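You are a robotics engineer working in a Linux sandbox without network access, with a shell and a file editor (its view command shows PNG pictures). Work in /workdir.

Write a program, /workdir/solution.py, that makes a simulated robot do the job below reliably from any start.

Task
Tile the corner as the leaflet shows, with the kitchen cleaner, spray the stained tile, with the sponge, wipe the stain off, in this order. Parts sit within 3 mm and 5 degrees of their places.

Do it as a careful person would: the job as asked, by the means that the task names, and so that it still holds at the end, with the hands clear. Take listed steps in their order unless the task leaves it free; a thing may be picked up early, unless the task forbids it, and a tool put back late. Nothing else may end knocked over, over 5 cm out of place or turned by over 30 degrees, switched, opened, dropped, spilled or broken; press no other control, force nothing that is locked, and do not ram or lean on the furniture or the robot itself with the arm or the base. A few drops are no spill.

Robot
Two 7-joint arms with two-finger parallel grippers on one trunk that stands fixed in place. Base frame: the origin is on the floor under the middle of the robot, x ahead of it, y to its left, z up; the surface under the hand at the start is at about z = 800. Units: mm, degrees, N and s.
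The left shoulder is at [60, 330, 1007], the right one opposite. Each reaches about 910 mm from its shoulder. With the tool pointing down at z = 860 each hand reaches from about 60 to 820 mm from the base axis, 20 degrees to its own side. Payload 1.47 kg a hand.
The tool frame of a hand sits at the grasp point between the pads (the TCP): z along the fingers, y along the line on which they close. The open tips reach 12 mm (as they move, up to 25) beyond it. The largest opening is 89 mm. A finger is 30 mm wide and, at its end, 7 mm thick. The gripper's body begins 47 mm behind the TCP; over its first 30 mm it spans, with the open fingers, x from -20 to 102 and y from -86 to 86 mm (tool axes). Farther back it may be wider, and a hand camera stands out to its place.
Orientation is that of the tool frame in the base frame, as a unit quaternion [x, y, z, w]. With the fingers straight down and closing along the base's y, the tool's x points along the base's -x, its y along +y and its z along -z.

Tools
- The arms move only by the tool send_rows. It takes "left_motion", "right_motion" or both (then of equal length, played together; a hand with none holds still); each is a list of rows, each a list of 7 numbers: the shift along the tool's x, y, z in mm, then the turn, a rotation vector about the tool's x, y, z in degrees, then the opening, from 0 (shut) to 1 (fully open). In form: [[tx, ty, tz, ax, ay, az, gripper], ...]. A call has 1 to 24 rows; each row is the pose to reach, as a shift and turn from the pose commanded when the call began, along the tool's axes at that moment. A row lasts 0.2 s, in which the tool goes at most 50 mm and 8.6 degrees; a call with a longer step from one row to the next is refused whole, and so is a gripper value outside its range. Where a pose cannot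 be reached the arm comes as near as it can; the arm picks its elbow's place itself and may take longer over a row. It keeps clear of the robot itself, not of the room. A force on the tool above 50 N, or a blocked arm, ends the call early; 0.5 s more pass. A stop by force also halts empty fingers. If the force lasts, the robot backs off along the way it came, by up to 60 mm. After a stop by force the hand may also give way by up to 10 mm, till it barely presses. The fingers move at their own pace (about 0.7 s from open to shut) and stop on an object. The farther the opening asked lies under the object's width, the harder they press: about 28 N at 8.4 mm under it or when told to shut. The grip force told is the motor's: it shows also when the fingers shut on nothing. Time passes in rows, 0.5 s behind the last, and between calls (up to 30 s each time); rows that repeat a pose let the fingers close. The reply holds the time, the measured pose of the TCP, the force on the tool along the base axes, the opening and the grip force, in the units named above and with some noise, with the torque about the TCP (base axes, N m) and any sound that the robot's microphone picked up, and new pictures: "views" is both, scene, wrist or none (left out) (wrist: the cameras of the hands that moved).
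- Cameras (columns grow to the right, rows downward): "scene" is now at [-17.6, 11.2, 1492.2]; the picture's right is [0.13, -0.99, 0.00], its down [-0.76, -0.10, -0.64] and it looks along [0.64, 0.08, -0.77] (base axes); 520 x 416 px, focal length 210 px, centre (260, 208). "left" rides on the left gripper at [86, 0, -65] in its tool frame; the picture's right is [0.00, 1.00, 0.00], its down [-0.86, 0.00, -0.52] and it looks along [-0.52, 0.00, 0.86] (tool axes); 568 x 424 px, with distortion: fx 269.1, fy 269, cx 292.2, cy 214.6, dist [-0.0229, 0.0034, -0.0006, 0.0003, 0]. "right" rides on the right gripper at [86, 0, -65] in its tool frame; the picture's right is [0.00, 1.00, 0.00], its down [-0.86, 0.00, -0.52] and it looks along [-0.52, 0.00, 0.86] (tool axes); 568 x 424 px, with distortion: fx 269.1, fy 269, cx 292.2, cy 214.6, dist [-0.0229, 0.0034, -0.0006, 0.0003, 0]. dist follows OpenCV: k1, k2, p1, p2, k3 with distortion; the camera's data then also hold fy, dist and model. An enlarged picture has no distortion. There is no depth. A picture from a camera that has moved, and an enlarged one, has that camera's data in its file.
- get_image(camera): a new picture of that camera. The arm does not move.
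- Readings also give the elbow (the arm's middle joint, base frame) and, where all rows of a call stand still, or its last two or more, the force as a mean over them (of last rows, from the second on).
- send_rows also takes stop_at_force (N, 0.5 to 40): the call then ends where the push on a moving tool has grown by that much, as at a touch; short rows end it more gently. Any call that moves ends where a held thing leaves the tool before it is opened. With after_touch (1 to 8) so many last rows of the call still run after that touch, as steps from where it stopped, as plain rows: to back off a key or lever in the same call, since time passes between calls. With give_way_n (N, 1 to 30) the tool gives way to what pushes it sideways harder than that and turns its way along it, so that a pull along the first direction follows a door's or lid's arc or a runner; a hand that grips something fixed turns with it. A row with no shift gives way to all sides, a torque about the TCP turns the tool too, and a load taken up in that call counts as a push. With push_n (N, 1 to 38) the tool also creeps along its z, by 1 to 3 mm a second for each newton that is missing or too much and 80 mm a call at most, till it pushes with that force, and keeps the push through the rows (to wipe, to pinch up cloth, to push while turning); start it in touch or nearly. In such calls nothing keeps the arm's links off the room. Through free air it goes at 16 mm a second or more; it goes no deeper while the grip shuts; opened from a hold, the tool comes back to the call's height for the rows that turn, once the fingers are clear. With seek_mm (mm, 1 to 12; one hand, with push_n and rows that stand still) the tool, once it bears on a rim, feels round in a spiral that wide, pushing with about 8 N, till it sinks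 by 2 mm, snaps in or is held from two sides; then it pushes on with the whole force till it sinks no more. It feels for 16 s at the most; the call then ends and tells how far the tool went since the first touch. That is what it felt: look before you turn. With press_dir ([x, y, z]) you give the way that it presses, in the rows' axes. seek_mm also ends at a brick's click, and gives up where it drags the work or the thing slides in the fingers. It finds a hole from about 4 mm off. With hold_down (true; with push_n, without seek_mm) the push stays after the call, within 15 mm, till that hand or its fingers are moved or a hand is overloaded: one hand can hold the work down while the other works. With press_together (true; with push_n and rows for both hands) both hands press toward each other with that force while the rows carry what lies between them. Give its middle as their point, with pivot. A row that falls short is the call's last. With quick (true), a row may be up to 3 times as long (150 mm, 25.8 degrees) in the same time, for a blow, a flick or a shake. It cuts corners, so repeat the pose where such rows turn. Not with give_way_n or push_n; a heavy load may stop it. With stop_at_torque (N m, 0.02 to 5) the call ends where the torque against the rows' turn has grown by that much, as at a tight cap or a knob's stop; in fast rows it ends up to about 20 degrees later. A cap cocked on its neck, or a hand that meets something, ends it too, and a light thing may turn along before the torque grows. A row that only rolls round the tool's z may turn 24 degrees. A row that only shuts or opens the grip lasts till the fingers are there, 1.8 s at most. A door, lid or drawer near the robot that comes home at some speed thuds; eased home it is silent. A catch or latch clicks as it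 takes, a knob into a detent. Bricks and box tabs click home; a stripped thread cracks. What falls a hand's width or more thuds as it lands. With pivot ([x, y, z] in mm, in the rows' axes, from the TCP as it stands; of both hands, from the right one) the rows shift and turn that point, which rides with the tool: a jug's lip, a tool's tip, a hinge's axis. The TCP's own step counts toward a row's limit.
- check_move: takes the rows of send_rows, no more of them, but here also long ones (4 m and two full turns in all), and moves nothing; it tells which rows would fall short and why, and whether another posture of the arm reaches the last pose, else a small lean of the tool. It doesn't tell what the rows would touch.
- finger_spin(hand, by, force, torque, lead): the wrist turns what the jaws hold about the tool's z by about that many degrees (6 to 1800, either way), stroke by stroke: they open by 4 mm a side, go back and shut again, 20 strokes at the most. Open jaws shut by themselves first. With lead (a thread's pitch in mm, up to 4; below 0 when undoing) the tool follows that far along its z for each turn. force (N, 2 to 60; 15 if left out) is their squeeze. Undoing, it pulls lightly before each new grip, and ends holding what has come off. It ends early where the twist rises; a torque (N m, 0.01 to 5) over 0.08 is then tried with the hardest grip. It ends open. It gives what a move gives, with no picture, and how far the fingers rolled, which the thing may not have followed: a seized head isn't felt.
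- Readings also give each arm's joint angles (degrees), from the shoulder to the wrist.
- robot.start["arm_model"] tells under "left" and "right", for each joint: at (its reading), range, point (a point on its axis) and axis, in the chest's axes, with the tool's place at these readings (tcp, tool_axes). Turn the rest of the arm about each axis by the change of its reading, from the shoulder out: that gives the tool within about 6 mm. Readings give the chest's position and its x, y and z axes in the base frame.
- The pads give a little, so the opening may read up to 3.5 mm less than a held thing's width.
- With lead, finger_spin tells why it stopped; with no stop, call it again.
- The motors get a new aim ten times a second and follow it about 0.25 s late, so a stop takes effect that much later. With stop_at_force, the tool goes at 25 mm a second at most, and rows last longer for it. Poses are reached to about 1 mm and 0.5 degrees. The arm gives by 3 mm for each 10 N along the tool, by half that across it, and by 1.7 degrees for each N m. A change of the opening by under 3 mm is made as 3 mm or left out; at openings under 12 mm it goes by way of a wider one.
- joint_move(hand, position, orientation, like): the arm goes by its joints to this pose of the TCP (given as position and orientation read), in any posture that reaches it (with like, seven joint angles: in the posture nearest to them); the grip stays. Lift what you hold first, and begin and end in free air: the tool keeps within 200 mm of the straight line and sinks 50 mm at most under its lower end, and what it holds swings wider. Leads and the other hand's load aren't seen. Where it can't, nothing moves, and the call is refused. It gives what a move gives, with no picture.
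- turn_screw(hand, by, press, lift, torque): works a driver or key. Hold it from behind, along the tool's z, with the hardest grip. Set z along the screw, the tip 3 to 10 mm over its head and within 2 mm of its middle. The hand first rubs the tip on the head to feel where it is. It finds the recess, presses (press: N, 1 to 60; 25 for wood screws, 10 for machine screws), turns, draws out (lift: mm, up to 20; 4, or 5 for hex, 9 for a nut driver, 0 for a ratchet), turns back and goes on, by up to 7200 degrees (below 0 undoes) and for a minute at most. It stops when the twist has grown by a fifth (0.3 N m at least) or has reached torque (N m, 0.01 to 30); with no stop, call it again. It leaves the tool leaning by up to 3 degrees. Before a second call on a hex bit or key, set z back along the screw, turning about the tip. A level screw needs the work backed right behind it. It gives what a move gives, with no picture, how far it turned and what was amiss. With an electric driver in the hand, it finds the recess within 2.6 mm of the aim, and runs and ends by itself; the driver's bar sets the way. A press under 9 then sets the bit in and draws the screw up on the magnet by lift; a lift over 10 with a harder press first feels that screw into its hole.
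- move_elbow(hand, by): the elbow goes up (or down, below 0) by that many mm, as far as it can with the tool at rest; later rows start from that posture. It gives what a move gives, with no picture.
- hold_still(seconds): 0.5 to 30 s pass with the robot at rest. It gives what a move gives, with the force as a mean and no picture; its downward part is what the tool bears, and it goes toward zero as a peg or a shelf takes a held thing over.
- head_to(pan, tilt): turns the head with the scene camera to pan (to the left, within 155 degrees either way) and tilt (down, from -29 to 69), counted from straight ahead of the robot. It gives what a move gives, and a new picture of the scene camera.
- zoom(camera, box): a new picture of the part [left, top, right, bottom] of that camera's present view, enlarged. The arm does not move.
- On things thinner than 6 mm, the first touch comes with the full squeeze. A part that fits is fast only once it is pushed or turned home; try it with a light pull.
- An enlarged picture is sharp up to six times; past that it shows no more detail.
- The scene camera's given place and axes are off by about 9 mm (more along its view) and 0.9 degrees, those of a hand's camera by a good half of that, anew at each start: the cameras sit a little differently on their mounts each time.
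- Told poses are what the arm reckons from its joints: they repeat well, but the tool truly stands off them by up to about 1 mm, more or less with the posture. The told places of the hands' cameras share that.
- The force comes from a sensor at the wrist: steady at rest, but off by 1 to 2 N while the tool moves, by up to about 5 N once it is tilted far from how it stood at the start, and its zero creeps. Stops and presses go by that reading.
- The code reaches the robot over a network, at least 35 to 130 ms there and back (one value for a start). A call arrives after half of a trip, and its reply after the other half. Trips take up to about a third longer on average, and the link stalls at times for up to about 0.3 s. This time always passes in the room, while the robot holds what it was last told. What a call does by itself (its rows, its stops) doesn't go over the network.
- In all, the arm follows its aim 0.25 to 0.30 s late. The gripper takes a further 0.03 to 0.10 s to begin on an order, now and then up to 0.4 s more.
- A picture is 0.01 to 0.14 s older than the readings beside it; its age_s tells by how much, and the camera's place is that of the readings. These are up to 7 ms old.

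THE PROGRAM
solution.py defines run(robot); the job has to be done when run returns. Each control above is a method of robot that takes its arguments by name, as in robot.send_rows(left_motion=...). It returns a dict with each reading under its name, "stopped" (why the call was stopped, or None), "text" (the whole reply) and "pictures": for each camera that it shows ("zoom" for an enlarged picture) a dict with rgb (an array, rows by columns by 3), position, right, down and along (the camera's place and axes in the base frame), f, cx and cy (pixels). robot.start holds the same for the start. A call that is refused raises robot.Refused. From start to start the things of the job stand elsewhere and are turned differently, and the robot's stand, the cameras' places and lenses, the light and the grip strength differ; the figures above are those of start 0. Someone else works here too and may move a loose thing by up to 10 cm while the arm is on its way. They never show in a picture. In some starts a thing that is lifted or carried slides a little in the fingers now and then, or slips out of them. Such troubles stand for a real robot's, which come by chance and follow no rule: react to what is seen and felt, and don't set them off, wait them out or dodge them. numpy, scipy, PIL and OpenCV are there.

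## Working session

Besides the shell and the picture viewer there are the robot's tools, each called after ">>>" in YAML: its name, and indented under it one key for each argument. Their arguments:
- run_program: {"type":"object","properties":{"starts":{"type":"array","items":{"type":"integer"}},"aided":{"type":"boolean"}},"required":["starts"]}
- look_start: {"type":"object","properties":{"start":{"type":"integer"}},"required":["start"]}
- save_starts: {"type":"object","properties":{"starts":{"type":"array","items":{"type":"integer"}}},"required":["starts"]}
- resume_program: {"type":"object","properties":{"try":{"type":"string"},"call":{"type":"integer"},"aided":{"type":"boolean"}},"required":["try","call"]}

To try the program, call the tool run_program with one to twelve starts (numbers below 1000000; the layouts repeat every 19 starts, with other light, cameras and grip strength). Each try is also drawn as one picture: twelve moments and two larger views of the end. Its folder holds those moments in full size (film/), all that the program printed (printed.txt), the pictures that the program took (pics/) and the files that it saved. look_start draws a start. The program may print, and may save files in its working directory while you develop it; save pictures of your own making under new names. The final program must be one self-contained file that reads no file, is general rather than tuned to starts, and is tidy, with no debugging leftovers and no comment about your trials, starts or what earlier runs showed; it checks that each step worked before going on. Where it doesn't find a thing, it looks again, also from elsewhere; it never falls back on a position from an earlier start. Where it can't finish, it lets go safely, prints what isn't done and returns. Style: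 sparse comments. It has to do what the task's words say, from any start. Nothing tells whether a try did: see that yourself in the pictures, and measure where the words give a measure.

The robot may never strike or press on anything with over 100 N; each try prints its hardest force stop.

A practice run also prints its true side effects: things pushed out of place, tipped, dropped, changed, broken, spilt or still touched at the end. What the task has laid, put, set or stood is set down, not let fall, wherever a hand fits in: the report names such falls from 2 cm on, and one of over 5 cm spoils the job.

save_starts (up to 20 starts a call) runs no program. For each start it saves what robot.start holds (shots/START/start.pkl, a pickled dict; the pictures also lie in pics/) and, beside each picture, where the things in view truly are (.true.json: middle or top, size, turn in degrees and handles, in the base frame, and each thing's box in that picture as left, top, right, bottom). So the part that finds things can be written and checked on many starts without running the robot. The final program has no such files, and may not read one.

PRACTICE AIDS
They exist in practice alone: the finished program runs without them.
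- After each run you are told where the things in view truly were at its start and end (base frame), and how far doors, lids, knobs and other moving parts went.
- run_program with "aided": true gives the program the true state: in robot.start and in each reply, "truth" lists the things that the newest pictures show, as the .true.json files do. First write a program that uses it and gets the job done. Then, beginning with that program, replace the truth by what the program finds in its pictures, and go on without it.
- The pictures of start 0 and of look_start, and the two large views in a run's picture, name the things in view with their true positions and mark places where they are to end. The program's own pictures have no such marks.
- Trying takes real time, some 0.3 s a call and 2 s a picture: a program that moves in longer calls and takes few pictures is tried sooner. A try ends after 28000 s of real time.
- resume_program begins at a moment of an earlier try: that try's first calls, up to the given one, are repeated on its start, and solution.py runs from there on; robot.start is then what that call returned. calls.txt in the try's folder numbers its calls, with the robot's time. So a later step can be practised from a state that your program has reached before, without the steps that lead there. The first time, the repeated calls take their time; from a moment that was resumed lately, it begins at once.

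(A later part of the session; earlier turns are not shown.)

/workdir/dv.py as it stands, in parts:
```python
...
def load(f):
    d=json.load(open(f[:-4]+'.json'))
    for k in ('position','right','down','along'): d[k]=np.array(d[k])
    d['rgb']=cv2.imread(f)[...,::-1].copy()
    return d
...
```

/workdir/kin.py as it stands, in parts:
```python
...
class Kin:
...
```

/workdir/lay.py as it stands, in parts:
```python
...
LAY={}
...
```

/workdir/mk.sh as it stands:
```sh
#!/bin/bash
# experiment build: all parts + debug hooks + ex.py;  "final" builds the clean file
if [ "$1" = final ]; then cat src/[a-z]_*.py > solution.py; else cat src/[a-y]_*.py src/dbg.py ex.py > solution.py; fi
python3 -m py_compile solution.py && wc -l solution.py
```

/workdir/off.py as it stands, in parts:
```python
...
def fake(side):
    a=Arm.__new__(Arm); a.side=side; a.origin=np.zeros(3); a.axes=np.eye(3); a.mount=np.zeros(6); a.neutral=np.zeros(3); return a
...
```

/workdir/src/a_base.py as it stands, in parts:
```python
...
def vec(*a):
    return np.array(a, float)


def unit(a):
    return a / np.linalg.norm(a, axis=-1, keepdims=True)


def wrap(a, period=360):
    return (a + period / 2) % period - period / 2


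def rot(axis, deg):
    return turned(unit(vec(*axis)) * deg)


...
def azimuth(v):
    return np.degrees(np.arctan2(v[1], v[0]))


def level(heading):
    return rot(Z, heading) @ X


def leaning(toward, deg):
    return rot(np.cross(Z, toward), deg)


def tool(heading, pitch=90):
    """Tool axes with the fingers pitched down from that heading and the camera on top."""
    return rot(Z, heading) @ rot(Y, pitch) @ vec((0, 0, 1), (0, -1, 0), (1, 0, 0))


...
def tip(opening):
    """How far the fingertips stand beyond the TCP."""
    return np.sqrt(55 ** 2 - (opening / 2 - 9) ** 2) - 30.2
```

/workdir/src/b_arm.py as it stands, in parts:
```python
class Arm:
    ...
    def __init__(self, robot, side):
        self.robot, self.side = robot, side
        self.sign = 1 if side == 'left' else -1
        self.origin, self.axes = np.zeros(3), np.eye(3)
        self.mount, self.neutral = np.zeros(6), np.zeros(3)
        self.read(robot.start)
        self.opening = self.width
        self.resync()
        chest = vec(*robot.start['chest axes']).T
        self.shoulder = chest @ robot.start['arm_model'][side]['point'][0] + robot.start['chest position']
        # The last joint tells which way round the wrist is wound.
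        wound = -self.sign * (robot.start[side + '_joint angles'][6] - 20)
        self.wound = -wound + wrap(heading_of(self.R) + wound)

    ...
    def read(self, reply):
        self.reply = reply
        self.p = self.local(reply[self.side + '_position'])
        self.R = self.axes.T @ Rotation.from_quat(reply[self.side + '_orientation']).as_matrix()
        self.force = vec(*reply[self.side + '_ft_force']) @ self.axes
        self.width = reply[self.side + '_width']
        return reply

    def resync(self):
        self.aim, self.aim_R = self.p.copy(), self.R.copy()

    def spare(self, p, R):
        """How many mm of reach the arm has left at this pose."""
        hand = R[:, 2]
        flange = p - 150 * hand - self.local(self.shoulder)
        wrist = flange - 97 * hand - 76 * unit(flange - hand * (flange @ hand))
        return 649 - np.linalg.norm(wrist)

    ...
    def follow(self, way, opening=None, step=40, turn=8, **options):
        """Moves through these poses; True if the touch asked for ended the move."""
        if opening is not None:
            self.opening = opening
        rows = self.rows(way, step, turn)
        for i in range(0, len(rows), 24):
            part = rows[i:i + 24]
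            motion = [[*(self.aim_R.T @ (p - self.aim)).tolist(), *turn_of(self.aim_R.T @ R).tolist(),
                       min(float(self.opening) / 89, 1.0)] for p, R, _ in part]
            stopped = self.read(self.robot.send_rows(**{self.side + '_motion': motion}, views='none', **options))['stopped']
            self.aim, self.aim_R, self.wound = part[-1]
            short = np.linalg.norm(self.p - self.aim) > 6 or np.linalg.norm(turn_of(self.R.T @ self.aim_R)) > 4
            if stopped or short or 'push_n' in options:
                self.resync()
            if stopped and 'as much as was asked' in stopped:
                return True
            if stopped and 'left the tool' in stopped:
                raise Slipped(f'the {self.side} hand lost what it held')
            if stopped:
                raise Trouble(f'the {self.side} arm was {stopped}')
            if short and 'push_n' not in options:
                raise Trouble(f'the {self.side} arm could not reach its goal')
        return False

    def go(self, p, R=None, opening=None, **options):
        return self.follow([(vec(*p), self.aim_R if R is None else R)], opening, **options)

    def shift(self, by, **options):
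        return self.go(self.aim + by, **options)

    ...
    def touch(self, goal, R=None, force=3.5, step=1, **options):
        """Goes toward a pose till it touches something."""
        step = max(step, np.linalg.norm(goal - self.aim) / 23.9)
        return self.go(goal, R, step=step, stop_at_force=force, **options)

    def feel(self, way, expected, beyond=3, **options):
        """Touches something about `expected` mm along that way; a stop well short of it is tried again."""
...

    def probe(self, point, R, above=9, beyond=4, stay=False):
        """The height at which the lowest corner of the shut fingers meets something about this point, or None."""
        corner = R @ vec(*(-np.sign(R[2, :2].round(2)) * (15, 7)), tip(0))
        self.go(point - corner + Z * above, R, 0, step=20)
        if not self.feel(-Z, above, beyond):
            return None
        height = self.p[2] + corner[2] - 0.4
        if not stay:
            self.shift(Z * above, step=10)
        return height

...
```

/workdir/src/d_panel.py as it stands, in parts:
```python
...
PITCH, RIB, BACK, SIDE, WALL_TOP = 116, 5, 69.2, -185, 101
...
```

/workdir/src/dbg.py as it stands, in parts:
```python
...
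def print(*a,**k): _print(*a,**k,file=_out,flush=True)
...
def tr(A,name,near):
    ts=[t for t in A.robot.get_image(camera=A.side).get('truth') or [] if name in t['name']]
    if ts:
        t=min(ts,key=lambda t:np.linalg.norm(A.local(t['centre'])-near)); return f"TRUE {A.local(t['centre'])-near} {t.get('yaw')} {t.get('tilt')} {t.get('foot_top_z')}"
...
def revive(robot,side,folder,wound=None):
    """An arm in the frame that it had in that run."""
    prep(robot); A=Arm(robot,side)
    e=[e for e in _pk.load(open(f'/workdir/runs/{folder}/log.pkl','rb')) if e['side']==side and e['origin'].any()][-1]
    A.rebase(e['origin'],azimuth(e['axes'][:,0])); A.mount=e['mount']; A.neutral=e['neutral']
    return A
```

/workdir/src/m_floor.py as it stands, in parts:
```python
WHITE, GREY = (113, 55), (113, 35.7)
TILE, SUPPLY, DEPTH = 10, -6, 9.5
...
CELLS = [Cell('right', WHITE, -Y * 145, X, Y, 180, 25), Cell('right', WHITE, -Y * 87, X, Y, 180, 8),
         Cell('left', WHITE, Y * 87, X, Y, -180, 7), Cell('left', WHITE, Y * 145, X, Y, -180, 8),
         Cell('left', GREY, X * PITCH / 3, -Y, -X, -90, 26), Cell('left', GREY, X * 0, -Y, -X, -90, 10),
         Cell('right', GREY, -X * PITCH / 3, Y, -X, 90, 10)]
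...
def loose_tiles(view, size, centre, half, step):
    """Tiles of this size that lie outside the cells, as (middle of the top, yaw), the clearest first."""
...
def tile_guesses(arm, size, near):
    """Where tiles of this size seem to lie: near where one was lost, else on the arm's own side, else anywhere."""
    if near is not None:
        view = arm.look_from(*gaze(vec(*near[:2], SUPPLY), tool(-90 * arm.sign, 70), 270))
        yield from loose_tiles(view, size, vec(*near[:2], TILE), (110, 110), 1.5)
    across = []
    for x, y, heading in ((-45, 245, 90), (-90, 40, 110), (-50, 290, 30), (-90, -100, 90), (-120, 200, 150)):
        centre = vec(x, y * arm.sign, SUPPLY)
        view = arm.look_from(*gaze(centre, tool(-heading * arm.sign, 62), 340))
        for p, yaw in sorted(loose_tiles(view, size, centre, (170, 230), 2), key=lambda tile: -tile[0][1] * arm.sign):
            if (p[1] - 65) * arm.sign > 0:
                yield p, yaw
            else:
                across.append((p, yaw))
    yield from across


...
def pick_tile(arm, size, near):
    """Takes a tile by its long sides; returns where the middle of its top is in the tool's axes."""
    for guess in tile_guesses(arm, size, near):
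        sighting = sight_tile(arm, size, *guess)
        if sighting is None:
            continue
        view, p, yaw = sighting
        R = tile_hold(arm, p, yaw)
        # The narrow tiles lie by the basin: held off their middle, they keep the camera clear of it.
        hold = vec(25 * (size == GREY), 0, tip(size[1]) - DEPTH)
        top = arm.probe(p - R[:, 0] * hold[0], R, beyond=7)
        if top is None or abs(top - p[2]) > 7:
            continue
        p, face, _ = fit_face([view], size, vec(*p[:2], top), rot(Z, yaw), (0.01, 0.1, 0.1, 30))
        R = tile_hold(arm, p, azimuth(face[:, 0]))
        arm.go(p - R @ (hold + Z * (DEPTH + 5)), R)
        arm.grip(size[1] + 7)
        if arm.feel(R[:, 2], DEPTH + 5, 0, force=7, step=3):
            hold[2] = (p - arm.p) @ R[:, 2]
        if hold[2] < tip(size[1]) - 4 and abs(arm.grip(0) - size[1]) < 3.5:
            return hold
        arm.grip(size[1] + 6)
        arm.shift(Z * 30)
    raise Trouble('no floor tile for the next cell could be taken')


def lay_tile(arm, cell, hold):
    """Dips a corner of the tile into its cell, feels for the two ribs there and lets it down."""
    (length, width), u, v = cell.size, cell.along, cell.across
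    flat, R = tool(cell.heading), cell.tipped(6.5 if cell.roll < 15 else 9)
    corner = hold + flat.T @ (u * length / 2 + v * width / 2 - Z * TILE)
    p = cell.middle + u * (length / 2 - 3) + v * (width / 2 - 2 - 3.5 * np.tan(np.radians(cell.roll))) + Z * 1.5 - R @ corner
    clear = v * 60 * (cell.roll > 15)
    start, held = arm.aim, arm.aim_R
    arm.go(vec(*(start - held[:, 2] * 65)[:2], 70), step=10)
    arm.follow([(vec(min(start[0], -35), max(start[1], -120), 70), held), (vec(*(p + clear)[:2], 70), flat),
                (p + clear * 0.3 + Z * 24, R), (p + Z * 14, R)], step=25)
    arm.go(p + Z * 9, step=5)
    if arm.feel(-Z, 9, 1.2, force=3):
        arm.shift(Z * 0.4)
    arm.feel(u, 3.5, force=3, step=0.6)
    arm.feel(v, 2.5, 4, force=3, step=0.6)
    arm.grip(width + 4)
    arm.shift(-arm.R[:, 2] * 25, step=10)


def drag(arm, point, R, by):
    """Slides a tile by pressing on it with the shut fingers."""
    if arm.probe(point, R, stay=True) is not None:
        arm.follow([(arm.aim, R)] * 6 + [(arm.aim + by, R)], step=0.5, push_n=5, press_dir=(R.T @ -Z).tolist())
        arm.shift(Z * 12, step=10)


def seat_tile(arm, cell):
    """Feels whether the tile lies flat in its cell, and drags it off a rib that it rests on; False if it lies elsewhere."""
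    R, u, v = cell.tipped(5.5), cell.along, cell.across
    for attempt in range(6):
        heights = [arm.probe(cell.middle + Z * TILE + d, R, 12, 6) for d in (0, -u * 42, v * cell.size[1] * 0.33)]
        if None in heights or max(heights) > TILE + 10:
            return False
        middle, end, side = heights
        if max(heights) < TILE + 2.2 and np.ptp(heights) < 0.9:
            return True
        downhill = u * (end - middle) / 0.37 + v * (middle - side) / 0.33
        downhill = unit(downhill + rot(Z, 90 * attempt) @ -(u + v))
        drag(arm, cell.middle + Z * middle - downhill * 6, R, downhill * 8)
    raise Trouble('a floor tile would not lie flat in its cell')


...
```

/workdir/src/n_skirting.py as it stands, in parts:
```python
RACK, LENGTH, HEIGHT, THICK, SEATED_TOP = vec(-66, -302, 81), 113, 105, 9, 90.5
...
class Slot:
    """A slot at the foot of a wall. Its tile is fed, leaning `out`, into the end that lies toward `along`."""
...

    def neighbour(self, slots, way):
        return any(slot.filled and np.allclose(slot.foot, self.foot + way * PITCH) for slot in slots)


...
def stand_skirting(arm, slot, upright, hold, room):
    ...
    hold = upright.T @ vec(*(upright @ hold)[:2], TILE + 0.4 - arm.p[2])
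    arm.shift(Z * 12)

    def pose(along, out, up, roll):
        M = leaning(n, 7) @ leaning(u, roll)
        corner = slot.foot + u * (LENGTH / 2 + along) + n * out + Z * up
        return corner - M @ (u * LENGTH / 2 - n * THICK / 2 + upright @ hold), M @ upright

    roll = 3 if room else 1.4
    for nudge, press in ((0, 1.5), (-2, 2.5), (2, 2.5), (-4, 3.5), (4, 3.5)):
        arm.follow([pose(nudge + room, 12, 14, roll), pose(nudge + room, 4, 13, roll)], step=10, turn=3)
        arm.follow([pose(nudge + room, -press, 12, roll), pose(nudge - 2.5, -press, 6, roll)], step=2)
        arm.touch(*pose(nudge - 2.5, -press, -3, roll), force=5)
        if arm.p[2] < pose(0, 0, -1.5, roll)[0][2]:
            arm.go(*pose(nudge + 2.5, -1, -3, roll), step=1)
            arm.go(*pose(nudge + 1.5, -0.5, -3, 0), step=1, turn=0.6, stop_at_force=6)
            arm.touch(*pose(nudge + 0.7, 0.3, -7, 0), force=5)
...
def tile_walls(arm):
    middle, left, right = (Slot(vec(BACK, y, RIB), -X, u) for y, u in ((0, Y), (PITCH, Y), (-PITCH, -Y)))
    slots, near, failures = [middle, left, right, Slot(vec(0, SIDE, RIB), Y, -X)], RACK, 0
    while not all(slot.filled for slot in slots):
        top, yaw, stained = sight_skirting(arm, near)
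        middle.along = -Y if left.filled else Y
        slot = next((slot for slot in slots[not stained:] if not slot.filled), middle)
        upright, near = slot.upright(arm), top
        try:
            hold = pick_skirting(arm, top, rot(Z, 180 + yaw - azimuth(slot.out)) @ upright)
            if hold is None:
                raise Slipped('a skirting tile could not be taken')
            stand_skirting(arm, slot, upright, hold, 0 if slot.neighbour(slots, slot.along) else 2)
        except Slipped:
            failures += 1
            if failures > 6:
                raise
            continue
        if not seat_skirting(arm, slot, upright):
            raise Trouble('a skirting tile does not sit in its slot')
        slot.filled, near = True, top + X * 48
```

```bash
cd /workdir; python3 - <<'E'
import re
def sub(f,a,b):
    s=open(f).read(); assert s.count(a)==1,(f,a,s.count(a)); open(f,'w').write(s.replace(a,b))
B='src/b_arm.py'
sub(B,"        self.opening = self.width\n","        self.opening, self.pressing = self.width, False\n")
sub(B,"""            if stopped or short or 'push_n' in options:
                self.resync()
""","""            loaded, self.pressing = self.pressing or 'push_n' in options, 'push_n' in options
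            if stopped or short or loaded:
                self.resync()
""")
sub(B,"if short and 'push_n' not in options:","if short and not loaded:")
M='src/m_floor.py'
sub(M,"""    if arm.feel(-Z, 9, 1.2, force=3):
        arm.shift(Z * 0.4)
""","""    arm.feel(-Z, 10.5, 3, force=3)
    arm.shift(Z * 1.8)
""")
s=open(M).read()
i=s.index('def drag'); j=s.index('def seat_tile')
s=s[:i]+'''def drag(arm, cell, downhill):
    """Slides a tile off a rib by pressing on its raised side with the flat ends of the shut fingers."""
    held, white = arm.aim_R, cell.size == WHITE
    R, room = tool(-arm.sign * (90 if white else 180)), ((-45, -12, 0), (15, 12, 0)) if white else ((-4, -45, 0), (2, 45, 0))
    p = cell.middle + np.clip(-50 * downhill, *room) + Z * (TILE + tip(0))
    arm.go(arm.aim - held[:, 2] * 90, step=30)
    arm.follow([(p + Z * 100, R), (p + Z * 16, R)], step=30)
    if arm.touch(p - Z * 4):
        arm.follow([(arm.aim, R)] * 6 + [(arm.aim + downhill * 9, R)], step=0.5, push_n=7)
    arm.shift(Z * 100, step=20)
    arm.go(cell.middle - held[:, 2] * 130, held)


'''+s[j:]
open(M,'w').write(s)
sub(M,"""        downhill = unit(downhill + rot(Z, 90 * attempt) @ -(u + v))
        drag(arm, cell.middle + Z * middle - downhill * 6, R, downhill * 8)
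""","""        drag(arm, cell, unit(downhill + rot(Z, 90 * attempt) @ (u + v) * 0.5))
""")
sub(M,"""        for p, yaw in sorted(loose_tiles(view, size, centre, (170, 230), 2), key=lambda tile: -tile[0][1] * arm.sign):
            if (p[1] - 65) * arm.sign > 0:
""","""        for p, yaw in sorted(loose_tiles(view, size, centre, (170, 230), 2), key=lambda tile: -tile[0][1] * arm.sign):
            if abs(p[0]) < BACK and abs(p[1]) < -SIDE:
                continue
            if (p[1] - 65) * arm.sign > 0:
""")
sub(B,"""        self.go(point - corner + Z * above, R, 0, step=20)
        if not self.feel""","""        if self.go(point - corner + Z * above, R, 0, step=20, **({'stop_at_force': 10} if wary else {})):
            self.shift(Z * 20)
            return None
        if not self.feel""")
sub(B,"beyond=4, stay=False):","beyond=4, wary=False):")
sub(B,"""        if not stay:
            self.shift(Z * above, step=10)
""","""        self.shift(Z * above, step=10)
""")
sub(M,"R, beyond=7)","R, beyond=7, wary=True)")
N='src/n_skirting.py'
sub(N,"""    def neighbour(self, slots, way):
        return any(slot.filled and np.allclose(slot.foot, self.foot + way * PITCH) for slot in slots)
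""","""    def room(self, slots):
        \"\"\"How far along its slot a tile is brought in, to keep it clear of a neighbour.\"\"\"
        ahead, behind = (any(slot.filled and np.allclose(slot.foot, self.foot + way * PITCH) for slot in slots)
                         for way in (self.along, -self.along))
        return 2 if not ahead else 0 if behind else -2.5
""")
sub(N,"roll = 3 if room else 1.4","roll = 3 if room > 0 else 1.4")
sub(N,"middle, left, right = (Slot(vec(BACK, y, RIB), -X, u) for y, u in ((0, Y), (PITCH, Y), (-PITCH, -Y)))\n    slots, near, failures = [middle, left, right, Slot(vec(0, SIDE, RIB), Y, -X)], RACK, 0",
 "slots = [*(Slot(vec(BACK, y, RIB), -X, Y) for y in (0, PITCH, -PITCH)), Slot(vec(0, SIDE, RIB), Y, -X)]\n    near, failures = RACK, 0")
sub(N,"        middle.along = -Y if left.filled else Y\n","")
sub(N,"if not slot.filled), middle)","if not slot.filled), slots[0])")
sub(N,"0 if slot.neighbour(slots, slot.along) else 2)","slot.room(slots))")
E
cat > ex.py <<'E'
def run(robot):
    A=revive(robot,'right','037_start54'); c=CELLS[0]
    def T(s): print(s,tr(A,'white floor',c.middle+Z*5))
    global drag
    d=drag
    def drag(A,c,dh):
        d(A,c,dh); T(f'drag {dh}')
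    T('start'); seat_tile(A,c); T('end')
E
./mk.sh
```

```text
979 solution.py
```

>>> resume_program:
  try: "037_start54"
  call: 71
  aided: true

```text
start 54: the program ran to its end; ended at 166 s after 27 calls; force stops 0; side effects: none; picture: runs/040_start54/film.png
truly, at the start (base frame, mm): white floor tile middle [385.0, 385.0, 824.0], turned 0.0 degrees; white floor tile middle [358.0, 255.0, 824.0], turned -90.0 degrees; white floor tile middle [358.0, -39.0, 824.0], turned -90.0 degrees; white floor tile middle [358.0, -186.0, 824.0], turned -90.0 degrees; grey floor tile middle [532.0, 365.0, 824.0], turned 0.0 degrees; grey floor tile middle [532.0, 435.0, 824.0], turned 0.0 degrees; grey floor tile middle [358.0, 108.0, 824.0], turned -90.0 degrees; skirting tile middle [579.0, -186.0, 863.0], turned -90.0 degrees; stained tile middle [435.0, -186.0, 863.0], turned -90.0 degrees; skirting tile middle [483.0, -186.0, 863.0], turned -90.0 degrees; skirting tile middle [531.0, -186.0, 863.0], turned -90.0 degrees; kitchen cleaner middle [858.0, -205.0, 935.0], turned 120.0 degrees; sponge middle [687.0, -197.0, 816.0]; corner panel middle [506.0, 110.0, 873.0], turned -90.0 degrees; tiling board middle [455.0, 90.0, 816.0], turned -90.0 degrees
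truly, at the end (base frame, mm): white floor tile middle [385.0, 385.0, 824.0], turned 0.0 degrees; white floor tile middle [358.0, 255.0, 824.0], turned -90.0 degrees; white floor tile middle [358.0, -39.0, 824.0], turned -90.0 degrees; white floor tile middle [500.0, -29.0, 840.0], turned 0.0 degrees; grey floor tile middle [532.0, 365.0, 824.0], turned 0.0 degrees; grey floor tile middle [532.0, 435.0, 824.0], turned 0.0 degrees; grey floor tile middle [358.0, 108.0, 824.0], turned -90.0 degrees; skirting tile middle [579.0, -186.0, 863.0], turned -90.0 degrees; stained tile middle [435.0, -186.0, 863.0], turned -90.0 degrees; skirting tile middle [483.0, -186.0, 863.0], turned -90.0 degrees; kitchen cleaner middle [858.0, -205.0, 935.0], turned 120.0 degrees; sponge middle [687.0, -197.0, 816.0]; corner panel middle [506.0, 111.0, 873.0], turned -90.0 degrees; tiling board middle [455.0, 90.0, 816.0], turned -90.0 degrees; plastic tray middle [810.0, 10.0, 826.0], turned -90.0 degrees; blue-topped spray bottle middle [821.0, 69.0, 911.0], turned -97.0 degrees
```

```bash
cd /workdir; cat runs/040_start54/dbg.txt
```

```text
start TRUE [-0.4 -6.7  3.2] -1.0 6 [835.0, 851.0]
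  probe 10.66 for [   0. -145.   10.]
  probe 10.66 for [ -42. -145.   10.]
  probe 8.86 for [   0.  -126.8   10. ]
drag [0.1 1.  0. ] TRUE [-0.4  0.3  0.2] 0.0 0 [835.0, 845.0]
  probe 8.26 for [   0. -145.   10.]
  probe 8.56 for [ -42. -145.   10.]
  probe 8.56 for [   0.  -126.8   10. ]
 seat_tile True
end TRUE [-0.4  0.3  0.2] 0.0 0 [835.0, 845.0]
```

```bash
cd /workdir; cat lay.py; cat ex_gather.py; cat off.py; cat mont.py; cat kin.py | head -60
```

```text
import json,glob,numpy as np
LAY={}
for n in range(19):
    T={}
    for f in glob.glob(f'/workdir/shots/{n}/pics/*.true.json'):
        j=json.load(open(f))
        for t in (j if isinstance(j,list) else j['things']): T[t['name']]=t
    LAY[n]=T
EYE=vec(86,0,-65); GAZE=vec(-.515,0,.857)
def over(target,R,d): return target-R@(EYE+GAZE*d),R
LOG=[]
def snap(A,tag):
    rep=A.robot.get_image(camera=A.side)
    LOG.append(dict(tag=tag,side=A.side,pic=rep['pictures'][A.side],p=A.p,R=A.R,width=A.width,truth=rep.get('truth'),q=A.q))
def run(robot):
  try:
    R=Arm(robot,'right'); L=Arm(robot,'left')
    park={R:(vec(300,-430,1200),tool(90)),L:(vec(300,480,1200),tool(-90))}
    T=robot.start['truth']; P=vec(*truth(robot.start,'corner panel')[0]['centre']); O=vec(P[0]-5.8,P[1]+5.7,835)
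    L.go([320,260,1130],tool(-180,72)); snap(L,'survey'); R.go([320,-190,1130],tool(180,72)); snap(R,'survey')
    R.go(*park[R])
    for A in (L,R):
        s=A.sign
        for h,pit,d,dy in ((180,90,300,40),(180,72,230,70),(135,100,240,0),(90,90,230,-10),(90,65,230,60),(20,60,235,40)):
            try: A.go(*over(O+Y*dy*s,tool(-s*h,pit),d)); snap(A,'calib')
            except Trouble as e: print(e,h,pit)
        A.go([*(O+Y*87*s)[:2],1000],tool(-s*160),0); A.go(O+Y*87*s+Z*(tip(0)+10),tool(-s*180)); A.touch(-Z*16,3,.7); print(A.side,'floor',A.p[2]-tip(A.width),A.force,A.width); LOG.append(dict(tag='floor',side=A.side,z=A.p[2]-tip(A.width)+.3*A.force[2]))
        A.say('floor'); A.shift(Z*130)
        for src,h in ((((-148,145),90),((-121,275),0),((26,255),0),((26,325),0)) if s>0 else (((-148,-2),90),((-148,-149),90),((-148,-296),90))):
            A.go([*(P+vec(*src,0))[:2],1000],tool(-s*h),70); A.go([*A.aim[:2],930]); snap(A,'tile'); A.shift(Z*70)
        if s<0:
            A.go(P+vec(-40,-296,140),tool(180),89); snap(A,'rack')
            A.go(P+vec(-110,-296,110),tool(180),89); snap(A,'rack')
            for x in (-71,25): A.go(P+vec(x,-296,110),tool(90),60); snap(A,'skirt')
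        A.go([*A.p[:2],1100]); A.go(*park[A])
    R.go([520,-220,1220],tool(0,22),89); snap(R,'far'); R.say('far')
    R.go([540,-380,1220],tool(0,25)); snap(R,'far'); R.say('far')
    t=[t for l in LOG if l['tag']=='far' for t in l['truth'] if t['name']=='kitchen cleaner'][0]; c=vec(*t['centre'][:2],1030)
    a=azimuth(c-R.points[0])
    for dh in (0,-35): R.go(*over(c,tool(a+dh,25),270)); snap(R,'bottle'); R.say('bottle')
    sp=[t for l in LOG if l['tag']=='far' for t in l['truth'] if t['name']=='sponge'][0]
    R.go([500,-280,1200],tool(0,60)); R.go(*over(vec(*sp['centre']),tool(0,65),330)); snap(R,'sponge')
    if P[0]>500:
        R.go([450,-120,1150],tool(90),42); L.go([450,200,1200],tool(-90,15)); snap(L,'hand'); R.go([450,-120,1150],tool(0)); snap(L,'hand')
  finally:
    pickle.dump(LOG,open('log.pkl','wb'))
import pickle,time,types,sys,glob
src=''.join(open(f'/workdir/src/{f}').read() for f in sorted(__import__('os').listdir('/workdir/src')) if f[1]=='_' and f[0]<'m')
exec(src)
np.set_printoptions(precision=2,suppress=True,linewidth=170)
def fake(side):
    a=Arm.__new__(Arm); a.side=side; a.origin=np.zeros(3); a.axes=np.eye(3); a.mount=np.zeros(6); a.neutral=np.zeros(3); return a
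def mkview(a,l):
    a.p=a.local(l['p']); a.R=a.axes.T@l['R']; a.width=l['width']; return View(a,l['pic'])
RUNS=['029_start10','028_start16','029_start0','029_start2']
def log(r): return pickle.load(open(f'/workdir/runs/{r}/log.pkl','rb'))
def tr(L,name): return [t for l in L if l.get('truth') for t in l['truth'] if t['name']==name]
def calibrated(r,side,L=None):
    L=L or log(r); a=fake(side)
    V=[mkview(a,l) for l in L if l['side']==side and l['tag']=='calib']
    s,o,y=spot_panel(V[:1],835); o,y,q=fit_panel(a,V[:1],o,y,(8,4)); o,y,q=fit_panel(a,V,o,y,(12,8,4,2,1.5))
    a.origin=o; a.axes=rot(Z,y)
    v=mkview(a,[l for l in L if l['side']==side and l['tag']=='calib'][0])
    a.neutral=np.nanmedian(v.sample(grid(np.zeros(3),0,(50,160),4)),(0,1))
    return a
def glob_(a,p): return a.origin+a.axes@p
def view_of(e):
    a=fake(e['side']); a.sign=1 if e['side']=='left' else -1; a.origin=e['origin']; a.axes=e['axes']; a.mount=e['mount']; a.neutral=e['neutral']; a.p=e['p']; a.R=e['R']; a.width=e['width']; return View(a,e['pic'])
import sys,cv2,numpy as np,glob
# usage: mont.py out cols scale flip files...
out,cols,sc,flip=sys.argv[1],int(sys.argv[2]),float(sys.argv[3]),int(sys.argv[4])
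ims=[]
for f in sys.argv[5:]:
    im=cv2.imread(f)
    if flip and 'scene' not in f and 'film' not in f: im=im[::-1,::-1].copy()
    g=min(2.0,max(1,200/np.percentile(im,97)))
    im=np.clip(im*g,0,255).astype('uint8')
    c=np.zeros((430,570,3),'uint8'); s=min(570/im.shape[1],430/im.shape[0],1)
    if s<1: im=cv2.resize(im,None,fx=s,fy=s,interpolation=cv2.INTER_AREA)
    c[:im.shape[0],:im.shape[1]]=im[:430,:570]
    c=cv2.resize(c,None,fx=sc,fy=sc,interpolation=cv2.INTER_CUBIC if sc>1 else cv2.INTER_AREA)
    cv2.putText(c,f.split('/')[-1][:-4],(4,14),0,0.5,(0,255,255),1)
    ims.append(c)
while len(ims)%cols: ims.append(ims[0]*0)
cv2.imwrite(out,np.vstack([np.hstack(ims[i:i+cols]) for i in range(0,len(ims),cols)]))
import numpy as np,pickle
from scipy.spatial.transform import Rotation as Rot
def axrot(a,t):
    K=np.array([[0,-a[2],a[1]],[a[2],0,-a[0]],[-a[1],a[0],0]])
    return np.eye(3)+np.sin(t)*K+(1-np.cos(t))*K@K
class Kin:
    def __init__(s,start,side):
        m=start['arm_model'][side]; C=np.array(start['chest axes']).T; o=np.array(start['chest position'])
        s.q0=np.array(m['at']); s.lim=np.array(m['range']); s.pt=np.array(m['point'])@C.T+o
        s.ax=np.array(m['axis'])@C.T; s.ax/=np.linalg.norm(s.ax,axis=1)[:,None]
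        s.tcp=C@m['tcp']+o; s.R=Rot.from_matrix(C@np.array(m['tool_axes']).T).as_matrix()
    def fk(s,q):
        R=np.eye(3); t=np.zeros(3); P=[];A=[]
        for p,a,d in zip(s.pt,s.ax,np.radians(q-s.q0)):
            P.append(R@p+t); A.append(R@a); M=axrot(a,d); t=t+R@(p-M@p); R=R@M
        return R@s.tcp+t,R@s.R,np.array(P),np.array(A)
    def ik(s,p,R,q,it=60):
        q=np.array(q,float)
        for _ in range(it):
            t,Q,P,A=s.fk(q)
            e=np.r_[p-t,200*Rot.from_matrix(R@Q.T).as_rotvec()]
            if np.linalg.norm(e)<.3: return q
            J=np.hstack([np.cross(A,t-P),200*A]).T
            d=np.degrees(J.T@np.linalg.solve(J@J.T+100*np.eye(6),e))
            q=np.clip(q+d*min(1,20/abs(d).max()),s.lim[:,0]+4,s.lim[:,1]-4)
        return None
```

View /workdir/start0/pics/000_scene.png

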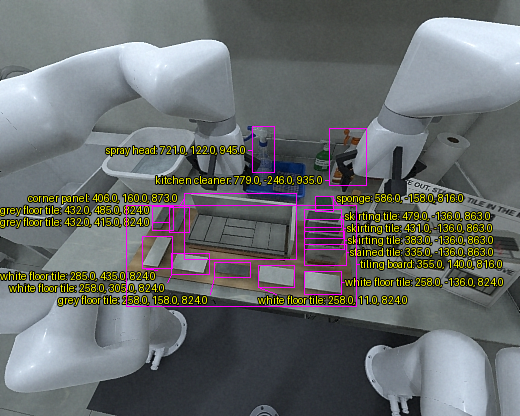

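```bash
cd /workdir; cat > t.py <<'E'
from off import *
from lay import LAY
print(LAY[0].keys()); print(LAY[0]['kitchen cleaner']); print(LAY[0]['sponge'])
for n,T in LAY.items():
    P=vec(*T['corner panel']['centre']); O=vec(P[0]-5.8,P[1]+5.7,835)
    c=T.get('kitchen cleaner'); s=T.get('sponge')
    az=wrap(c['yaw']+180); f=vec(*c['centre'])-2.7*level(az); f[2]=800
    sh=vec(60,-330,1007)
    print(n,P[:2],'foot',f[:2].round(),(f-O).round(),'az',az,'arm az',round(azimuth(f-sh)),'d',round(np.linalg.norm((f-sh)[:2])),'sponge',(vec(*s['centre'])-O).round(),s.get('yaw'))
s=pickle.load(open('shots/0/start.pkl','rb')); print(s['arm_model']['right']); print(s['chest position'])
for n in range(19):
    s=pickle.load(open(f'shots/{n}/start.pkl','rb')); print(n,s['chest position'],s['right_position'],s['left_position'],end=' | ')
E
python3 t.py
```

```text
dict_keys(['white floor tile', 'grey floor tile', 'skirting tile', 'stained tile', 'kitchen cleaner', 'sponge', 'corner panel', 'tiling board', 'spray head'])
{'name': 'kitchen cleaner', 'centre': [779.0, -246.0, 935.0], 'size': [111.0, 58.0, 270.0], 'yaw': -78.0, 'tilt': 0, 'foot_top_z': [800.0, 1070.0], 'box': [23, 311, 130, 429]}
{'name': 'sponge', 'centre': [586.0, -158.0, 816.0], 'corners': [[632.0, -185.0, 817.0], [629.0, -126.0, 803.0], [539.0, -131.0, 803.0], [543.0, -191.0, 803.0]], 'top_z': 832.0, 'box': [84, 233, 145, 285]}
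0 [406. 160.] foot [ 780. -249.] [ 379. -414.  -35.] az 102.0 arm az 6 d 724 sponge [ 186. -324.  -19.] None
1 [406.  10.] foot [ 813. -401.] [ 412. -417.  -35.] az 177.0 arm az -5 d 756 sponge [ 220. -343.  -19.] None
2 [506.  60.] foot [ 886. -300.] [ 386. -366.  -35.] az -90.0 arm az 2 d 827 sponge [ 257. -345.  -19.] None
3 [506.  60.] foot [ 870. -319.] [ 370. -385.  -35.] az -93.0 arm az 1 d 810 sponge [ 214. -324.  -19.] None
4 [406. 110.] foot [ 840. -323.] [ 440. -438.  -35.] az 143.0 arm az 1 d 780 sponge [ 261. -316.  -19.] None
5 [406. 160.] foot [ 806. -279.] [ 405. -445.  -35.] az 162.0 arm az 4 d 747 sponge [ 275. -314.  -19.] None
6 [406.  60.] foot [ 785. -387.] [ 384. -452.  -35.] az -31.0 arm az -4 d 727 sponge [ 258. -363.  -19.] None
7 [406.  60.] foot [ 788. -284.] [ 388. -349.  -35.] az 94.0 arm az 4 d 730 sponge [ 272. -324.  -19.] None
8 [456.  10.] foot [ 839. -423.] [ 389. -438.  -35.] az 106.0 arm az -7 d 784 sponge [ 275. -349.  -19.] None
9 [456. 110.] foot [ 804. -287.] [ 354. -403.  -35.] az -84.0 arm az 3 d 745 sponge [ 225. -325.  -19.] None
10 [406.  10.] foot [ 839. -431.] [ 438. -446.  -35.] az -29.0 arm az -7 d 785 sponge [ 255. -332.  -19.] None
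11 [406.  10.] foot [ 823. -427.] [ 423. -443.  -35.] az 134.0 arm az -7 d 769 sponge [ 230. -326.  -19.] None
12 [406.  10.] foot [ 779. -430.] [ 378. -445.  -35.] az 104.0 arm az -8 d 726 sponge [ 217. -323.  -19.] None
13 [406. -40.] foot [ 769. -389.] [ 368. -354.  -35.] az 102.0 arm az -5 d 711 sponge [ 223. -321.  -19.] None
14 [406. 110.] foot [ 822. -347.] [ 421. -463.  -35.] az -176.0 arm az -1 d 762 sponge [ 328. -343.  -19.] None
15 [406.  60.] foot [ 788. -397.] [ 387. -463.  -35.] az -166.0 arm az -5 d 731 sponge [ 257. -335.  -19.] None
16 [506. 110.] foot [ 857. -203.] [ 356. -318.  -35.] az -60.0 arm az 9 d 807 sponge [ 187. -313.  -19.] None
17 [456. -40.] foot [ 801. -346.] [ 351. -312.  -35.] az -94.0 arm az -1 d 741 sponge [ 170. -312.  -19.] None
18 [456. -40.] foot [ 819. -419.] [ 369. -384.  -35.] az 98.0 arm az -7 d 765 sponge [ 214. -337.  -19.] None
{'at': [69.75, -28.31, -27.41, 107.58, -12.92, 97.78, -136.68], 'range': [[-175.0, 175.0], [-116.0, 118.0], [-175.0, 175.0], [-3.0, 181.0], [-175.0, 175.0], [-95.0, 178.0], [-175.0, 175.0]], 'point': [[60.0, -330.0, 0.0], [60.0, -330.0, 0.0], [11.9, -460.4, 258.0], [48.8, -430.2, 280.1], [299.4, -216.2, 401.3], [299.4, -216.2, 401.3], [354.8, -164.2, 304.3]], 'axis': [[0.0, 0.0, 1.0], [-0.9382, 0.3462, 0.0], [-0.1641, -0.4449, 0.8804], [-0.6926, 0.6875, 0.2183], [0.7192, 0.6815, 0.1354], [-0.6875, 0.7262, -0.0034], [0.0023, -0.0025, -1.0]], 'slides': [False, False, False, False, False, False, False], 'tcp': [355.2, -164.6, 154.5], 'tool_axes': [[-1.0, -0.002, -0.0023], [-0.002, 1.0, -0.0025], [0.0023, -0.0025, -1.0]]}
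[-0.2, -0.0, 1007.0]
0 [-0.2, -0.0, 1007.0] [355.1, -164.6, 1161.6] [356.2, 163.0, 1128.8] | 1 [-0.0, 0.0, 1007.1] [329.7, -211.5, 1140.9] [318.9, 31.1, 1148.9] | 2 [0.1, 0.2, 1006.9] [338.1, -198.0, 1179.1] [377.0, 106.0, 1111.2] | 3 [0.1, 0.0, 1007.0] [406.7, -220.3, 1076.5] [373.3, 118.8, 1123.8] | 4 [-0.1, 0.0, 1007.0] [421.2, -192.3, 1077.4] [374.0, 115.2, 1161.8] | 5 [0.1, 0.2, 1007.1] [371.0, -124.4, 1166.7] [365.4, 139.8, 1160.8] | 6 [-0.1, 0.2, 1007.0] [324.5, -219.3, 1160.2] [381.9, 87.6, 1087.5] | 7 [0.1, 0.0, 1007.1] [339.0, -194.6, 1171.6] [374.2, 115.2, 1093.4] | 8 [0.0, 0.1, 1007.1] [407.0, -273.3, 1159.4] [380.2, 94.5, 1135.4] | 9 [-0.2, 0.1, 1006.9] [364.1, -144.9, 1102.5] [354.3, 166.7, 1141.4] | 10 [0.0, 0.1, 1007.1] [338.3, -315.4, 1174.8] [383.4, 80.8, 1149.0] | 11 [0.1, 0.0, 1006.9] [314.4, -234.6, 1149.8] [388.1, 54.1, 1089.1] | 12 [0.1, 0.0, 1007.1] [386.6, -254.8, 1101.0] [384.3, 76.0, 1167.9] | 13 [-0.2, 0.0, 1006.9] [390.5, -400.8, 1106.1] [319.0, 30.8, 1135.6] | 14 [-0.1, -0.2, 1007.0] [340.3, -194.1, 1149.7] [371.8, 120.7, 1159.5] | 15 [-0.0, -0.1, 1007.1] [369.5, -278.8, 1082.9] [378.8, 98.3, 1087.1] | 16 [-0.1, 0.1, 1007.1] [349.4, -176.4, 1146.6] [413.5, 208.7, 1119.5] | 17 [-0.2, -0.1, 1007.0] [338.3, -316.0, 1131.2] [385.1, 71.2, 1098.6] | 18 [-0.0, -0.0, 1006.9] [401.1, -400.7, 1108.1] [389.8, 36.8, 1092.0] | 
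```

```bash
cd /workdir; ls runs | tr '\n' ' '; grep -l "squeeze" runs/*/printed.txt | head; for f in $(grep -l "squeeze" runs/*/printed.txt | tail -1); do cut -c1-220 $f; done
```

```text
002_start1 003_start10 004_start10 005_start10 006_start10 007_start13 008_start10 009_start10 010_start10 011_start10 012_start10 012_start11 012_start12 013_start11 014_start11 015_start10 015_start11 016_start10 016_start12 017_start10 018_start10 019_start10 020_start10 021_start10 022_start10 023_start10 023_start16 024_start16 025_start10 025_start16 027_start16 028_start16 029_start0 029_start10 029_start2 029_start32 031_start32 032_start32 033_start32 034_start38 034_start40 034_start54 034_start55 035_start55 036_start38 036_start40 036_start54 036_start55 037_start38 037_start54 037_start55 038_start54 039_start54 040_start54 runs/016_start10/printed.txt
runs/018_start10/printed.txt
runs/020_start10/printed.txt
view right [380.9  16.4 960.7] w 13.7 f [ 0.2  0.1 -0.1] m [-0.03, -0.01, 0.03] q [46, -10, 10, 136, -44, 41, 87] 38.8
look right [ 521.2 -250.2 1249.6] w 13.7 f [0.1 0.4 0. ] m [-0.05, 0.0, 0.01] q [43, -21, -22, 100, -18, 72, 21] 43.6
  BOTTLE [ 838.6 -430.7  800. ] -29.0 0
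(62.0, np.float64(-29.000000000000007), 40)
pre right [ 783.6 -400.6 1126.1] w 59.7 f [-0.3 -0.1  0.1] m [-0.02, -0.04, 0.06] q [28, 24, -37, 86, -14, 30, 38] 46.5
took right [ 830.  -426.4 1056.2] w 23.9 f [-0.1  0.5  0.3] m [-0.03, -0.02, 0.08] q [19, 36, -32, 79, -9, 23, 35] 51.6
lift right [ 830.8 -426.7 1086.5] w 23.9 f [ 0.1 -0.1 -7.8] m [0.03, 0.04, 0.06] q [18, 35, -31, 76, -8, 28, 34] 53.7
  BOTTLE [ 838.6 -430.7  830. ] -29.0 0
over right [ 385.8   36.2 1228.4] w 23.9 f [ 1.  -0.3 -7.8] m [-0.08, 0.04, 0.08] q [54, -24, 4, 118, -36, 50, 53] 63.3
down right [ 385.1   36.7 1102.8] w 23.9 f [ 0.7  0.4 -5.5] m [0.02, -0.03, 0.08] q [50, -24, 5, 136, -48, 34, 68] 67.2
  BOTTLE [393.5  40.1 840. ] 20.0 0
turn 20.0 20.0 10.0
pre right [ 394.    39.6 1167.8] w 59.7 f [ 0.1 -0.3  0.1] m [0.04, 0.03, 0.0] q [55, 8, -8, 73, 1, 98, 27] 74.4
took right [ 393.6   39.9 1098.3] w 23.9 f [-0.1  0.4  0.1] m [-0.02, 0.01, -0.04] q [55, 4, -7, 90, 1, 86, 27] 79.1
down right [ 394.7   39.4 1098.5] w 23.9 f [ 0.  -0.1 -5.6] m [0.07, -0.01, 0.01] q [54, 5, -7, 90, 1, 86, 17] 83.3
  BOTTLE [393.7  38.6 840. ] 30.0 0
back right [ 267.4  -34.1 1196. ] w 59.7 f [0.2 0.  0. ] m [-0.01, 0.02, 0.03] q [58, -33, 2, 115, -9, 81, 30] 89.3
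low right [ 288.3  -21.4 1024.7] w 88.9 f [0.  0.  0.2] m [-0.05, 0.03, 0.11] q [48, -48, 14, 167, -110, 25, 131] 91.8
body right [380.   31.  936.5] w 55.9 f [0.4 0.4 0.2] m [0.03, 0.0, 0.15] q [46, -9, 12, 153, -141, 44, 160] 99.2
lift right [380.3  30.4 965.8] w 55.9 f [ 0.3 -0.3 -8. ] m [-0.08, 0.11, 0.12] q [45, -14, 11, 152, -138, 38, 156] 100.7
aim right [171.3  67.8 972. ] w 55.9 f [ 0.  -0.3 -7.8] m [0.04, 0.07, 0.05] q [61, -10, 25, 129, -23, 65, 106] 108.2
  BOTTLE [209.3  61.5 853. ] -10.0 50
near left [ 321.1  153.8 1144.8] w 88.9 f [ 0.3  0.2 -0.1] m [-0.03, 0.04, -0.01] q [12, -35, 5, 121, 22, 91, -84] 110.6
side left [ 313.5  136.8 1040.4] w 80.2 f [0.1 0.2 0.1] m [0.02, 0.0, 0.0] q [9, -12, -15, 141, 58, 103, -84] 113.0
trigger left [ 275.6   57.4 1021. ] w 80.2 f [0.5 0.1 0.4] m [0.07, 0.0, -0.06] q [16, -17, -6, 150, 69, 92, -83] 115.5
squeeze left [ 275.9   58.1 1021.1] w 53.2 f [-0.9  1.1  3.5] m [0.34, 0.44, 0.14] q [16, -17, -6, 150, 69, 92, -82] 117.5
['heard: click'] 27.8
[20.0]
[]
squeeze left [ 275.9   58.1 1021.6] w 53.2 f [-0.1  1.7  3. ] m [0.41, 0.31, 0.28] q [16, -17, -6, 150, 69, 92, -83] 120.5
['heard: click'] 27.9
[20.0]
[]
squeeze left [ 275.9   58.5 1021.5] w 53.2 f [-0.1  2.2  2.8] m [-0.11, 0.42, -0.26] q [16, -17, -6, 149, 69, 92, -82] 123.0
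['heard: click'] 28.2
[20.0]
[]
  BOTTLE [394.7  40.6 840. ] 30.0 0
pre right [ 393.8   39.3 1168.2] w 60.0 f [ 0.2 -0.1  0.1] m [0.01, 0.02, 0.0] q [69, 9, -25, 73, 4, 99, 15] 148.8
took right [ 394.    39.2 1098. ] w 23.9 f [0.  0.3 0.1] m [0.01, 0.02, 0.01] q [70, 5, -23, 90, 2, 86, 16] 154.8
down right [ 394.2   40.  1098.1] w 23.9 f [-0.1  0.2 -5.1] m [0.01, -0.05, 0.01] q [69, 5, -23, 90, 2, 86, 26] 159.2
  BOTTLE [394.5  40.1 840. ] 20.0 0
pre right [ 334.6   17.5 1167.3] w 59.7 f [ 0.  -0.1  0.1] m [-0.03, 0.0, 0.07] q [68, -33, -3, 133, -47, 51, 67] 164.8
took right [ 385.2   36.6 1097.7] w 23.9 f [-0.1  0.3  0.1] m [0.01, -0.01, 0.09] q [63, -24, -6, 136, -55, 37, 73] 169.8
down right [ 829.2 -427.1 1063.5] w 23.9 f [ 0.1  0.  -4.6] m [0.01, -0.04, 0.1] q [25, 38, -40, 79, 3, 23, 28] 183.6
  BOTTLE [ 838.6 -431.7  800. ] -29.0 0
view right [381.2  16.7 959.7] w 59.7 f [-0.1 -0.2  0. ] m [0.02, -0.03, 0.07] q [61, -9, -4, 136, -46, 43, 89] 194.1
sponge 654.2261962890625 -312.4303283691406 95.03485870361328 65.01667022705078 75.20858001708984
sponge right [ 655.6 -316.3  833.9] w 46.4 f [-0.3 -0.1  3.7] m [0.05, 0.04, 0.0] q [22, 35, -25, 95, 17, 54, -85] 205.9
touch right [416.   16.6 881.1] w 46.4 f [-2.5 -0.5  0.1] m [0.07, -0.02, 0.01] q [50, 11, -6, 118, 2, 51, -137] 216.4
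wipe right [422.5  19.2 881.9] w 46.4 f [-5.2  1.9  0.7] m [0.09, 0.11, 0.09] q [47, 12, -3, 117, 2, 51, -138] 220.5
[]
wipe right [424.2  19.4 881.4] w 46.0 f [-5.7  2.2  1.1] m [0.11, 0.15, 0.1] q [44, 12, 0, 116, 1, 52, -137] 226.1
[]
wipe right [426.7  19.5 882.2] w 46.0 f [-6.7  2.1  3.3] m [0.14, 0.16, 0.08] q [41, 13, 2, 116, 0, 52, -136] 231.9
[]
view right [382.8  12.7 959.8] w 46.0 f [0.2 0.  0.2] m [-0.02, 0.04, 0.05] q [31, -11, 24, 138, -41, 39, 85] 244.1
```

```bash
cd /workdir; cat > t.py <<'E'
from off import *
from lay import LAY
from kin import Kin
st=pickle.load(open('shots/0/start.pkl','rb')); K=Kin(st,'right')
A=fake('right'); A.shoulder=vec(60,-330,1007)
hand=vec(*[(x,y,z) for z in range(-47,-160,-10) for x,w in ((-24,80),(0,80),(24,80),(50,35),(80,30),(102,30)) for y in np.linspace(-w,w,9)])
hand=hand[(hand[:,2]>-110)|((abs(hand[:,1])<50)&(hand[:,0]<55))]
def clear(p,R,f,az):
    q=(p+hand@R.T-f)@rot(Z,az); return np.linalg.norm(np.maximum(abs(q[:,:2])-(50,29),0),axis=1).min()
for n,T in LAY.items():
    P=vec(*T['corner panel']['centre']); O=vec(P[0]-5.8,P[1]+5.7,835)
    c=T.get('kitchen cleaner'); s=T.get('sponge'); az=wrap(c['yaw']+180); f=vec(*c['centre'])-2.7*level(az); f[2]=800
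    m,(a,b),yaw=cv2.minAreaRect(vec(*s['corners'])[:,:2].astype('f4')); yaw=wrap(yaw+90*(a<b),180)
    p=vec(*s['centre'][:2],830); arm=azimuth(p-A.shoulder)
    out=[]
    for h in (yaw,yaw+180):
        for l in (0,15):
            R=leaning(unit((A.shoulder-p)*(1,1,0)),l)@tool(h); out.append(f'[h{wrap(h-arm):5.0f} l{l:2d} sp{A.spare(p,R):4.0f} cl{clear(p,R,f,az):4.0f}]')
    print(n,f'{a:.0f} {b:.0f} dir {azimuth(f-p):4.0f} d {np.linalg.norm((f-p)[:2]):.0f}',*out)
E
python3 t.py
```

```text
0 90 60 dir  -25 d 214 [h  -14 l 0 sp 166 cl  57] [h  -14 l15 sp 231 cl  68] [h  166 l 0 sp 166 cl 127] [h  166 l15 sp 231 cl 139]
1 60 90 dir  -21 d 206 [h   -3 l 0 sp 160 cl  45] [h   -3 l15 sp 224 cl  60] [h  177 l 0 sp 160 cl 122] [h  177 l15 sp 224 cl 135]
2 61 90 dir   -9 d 131 [h  -57 l 0 sp  22 cl  15] [h  -57 l15 sp  86 cl  30] [h  123 l 0 sp  22 cl  22] [h  123 l15 sp  86 cl  36]
3 60 91 dir  -21 d 168 [h  -45 l 0 sp  63 cl  30] [h  -45 l15 sp 127 cl  45] [h  135 l 0 sp  63 cl  84] [h  135 l15 sp 127 cl  94]
4 60 90 dir  -34 d 217 [h  -39 l 0 sp 106 cl  61] [h  -39 l15 sp 170 cl  70] [h  141 l 0 sp 106 cl 137] [h  141 l15 sp 170 cl 146]
5 61 90 dir  -45 d 185 [h  -86 l 0 sp  79 cl  28] [h  -86 l15 sp 143 cl  39] [h   94 l 0 sp  79 cl  90] [h   94 l15 sp 143 cl  92]
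6 59 90 dir  -35 d 155 [h  -10 l 0 sp 121 cl   0] [h  -10 l15 sp 186 cl  12] [h  170 l 0 sp 121 cl  54] [h  170 l15 sp 186 cl  67]
7 90 60 dir  -12 d 119 [h   62 l 0 sp 104 cl   3] [h   62 l15 sp 168 cl  17] [h -118 l 0 sp 104 cl   3] [h -118 l15 sp 168 cl  17]
8 60 89 dir  -38 d 145 [h  -77 l 0 sp  56 cl  28] [h  -77 l15 sp 120 cl  42] [h  103 l 0 sp  56 cl  39] [h  103 l15 sp 120 cl  43]
9 59 89 dir  -31 d 151 [h  -59 l 0 sp  94 cl   6] [h  -59 l15 sp 158 cl  21] [h  121 l 0 sp  94 cl  64] [h  121 l15 sp 158 cl  70]
10 90 60 dir  -32 d 217 [h   74 l 0 sp 125 cl  83] [h   74 l15 sp 189 cl  95] [h -106 l 0 sp 125 cl  83] [h -106 l15 sp 189 cl  95]
11 60 90 dir  -31 d 226 [h  -67 l 0 sp 150 cl  70] [h  -67 l15 sp 214 cl  84] [h  113 l 0 sp 150 cl 119] [h  113 l15 sp 214 cl 129]
12 90 60 dir  -37 d 203 [h   37 l 0 sp 162 cl  63] [h   37 l15 sp 227 cl  75] [h -143 l 0 sp 162 cl  63] [h -143 l15 sp 227 cl  75]
13 91 60 dir  -13 d 149 [h   63 l 0 sp 156 cl  31] [h   63 l15 sp 221 cl  45] [h -117 l 0 sp 156 cl  31] [h -117 l15 sp 221 cl  45]
14 60 90 dir  -52 d 152 [h  -96 l 0 sp  45 cl   8] [h  -96 l15 sp 109 cl  20] [h   84 l 0 sp  45 cl  71] [h   84 l15 sp 109 cl  69]
15 90 60 dir  -44 d 183 [h   28 l 0 sp 120 cl  55] [h   28 l15 sp 184 cl  62] [h -152 l 0 sp 120 cl  55] [h -152 l15 sp 184 cl  62]
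16 89 60 dir   -2 d 170 [h   13 l 0 sp  80 cl  16] [h   13 l15 sp 144 cl  32] [h -167 l 0 sp  80 cl  95] [h -167 l15 sp 144 cl 108]
17 90 60 dir   -0 d 181 [h  -88 l 0 sp 160 cl  70] [h  -88 l15 sp 224 cl  85] [h   92 l 0 sp 160 cl  70] [h   92 l15 sp 224 cl  85]
18 60 90 dir  -17 d 163 [h  -60 l 0 sp 115 cl  40] [h  -60 l15 sp 179 cl  55] [h  120 l 0 sp 115 cl  40] [h  120 l15 sp 179 cl  55]
```

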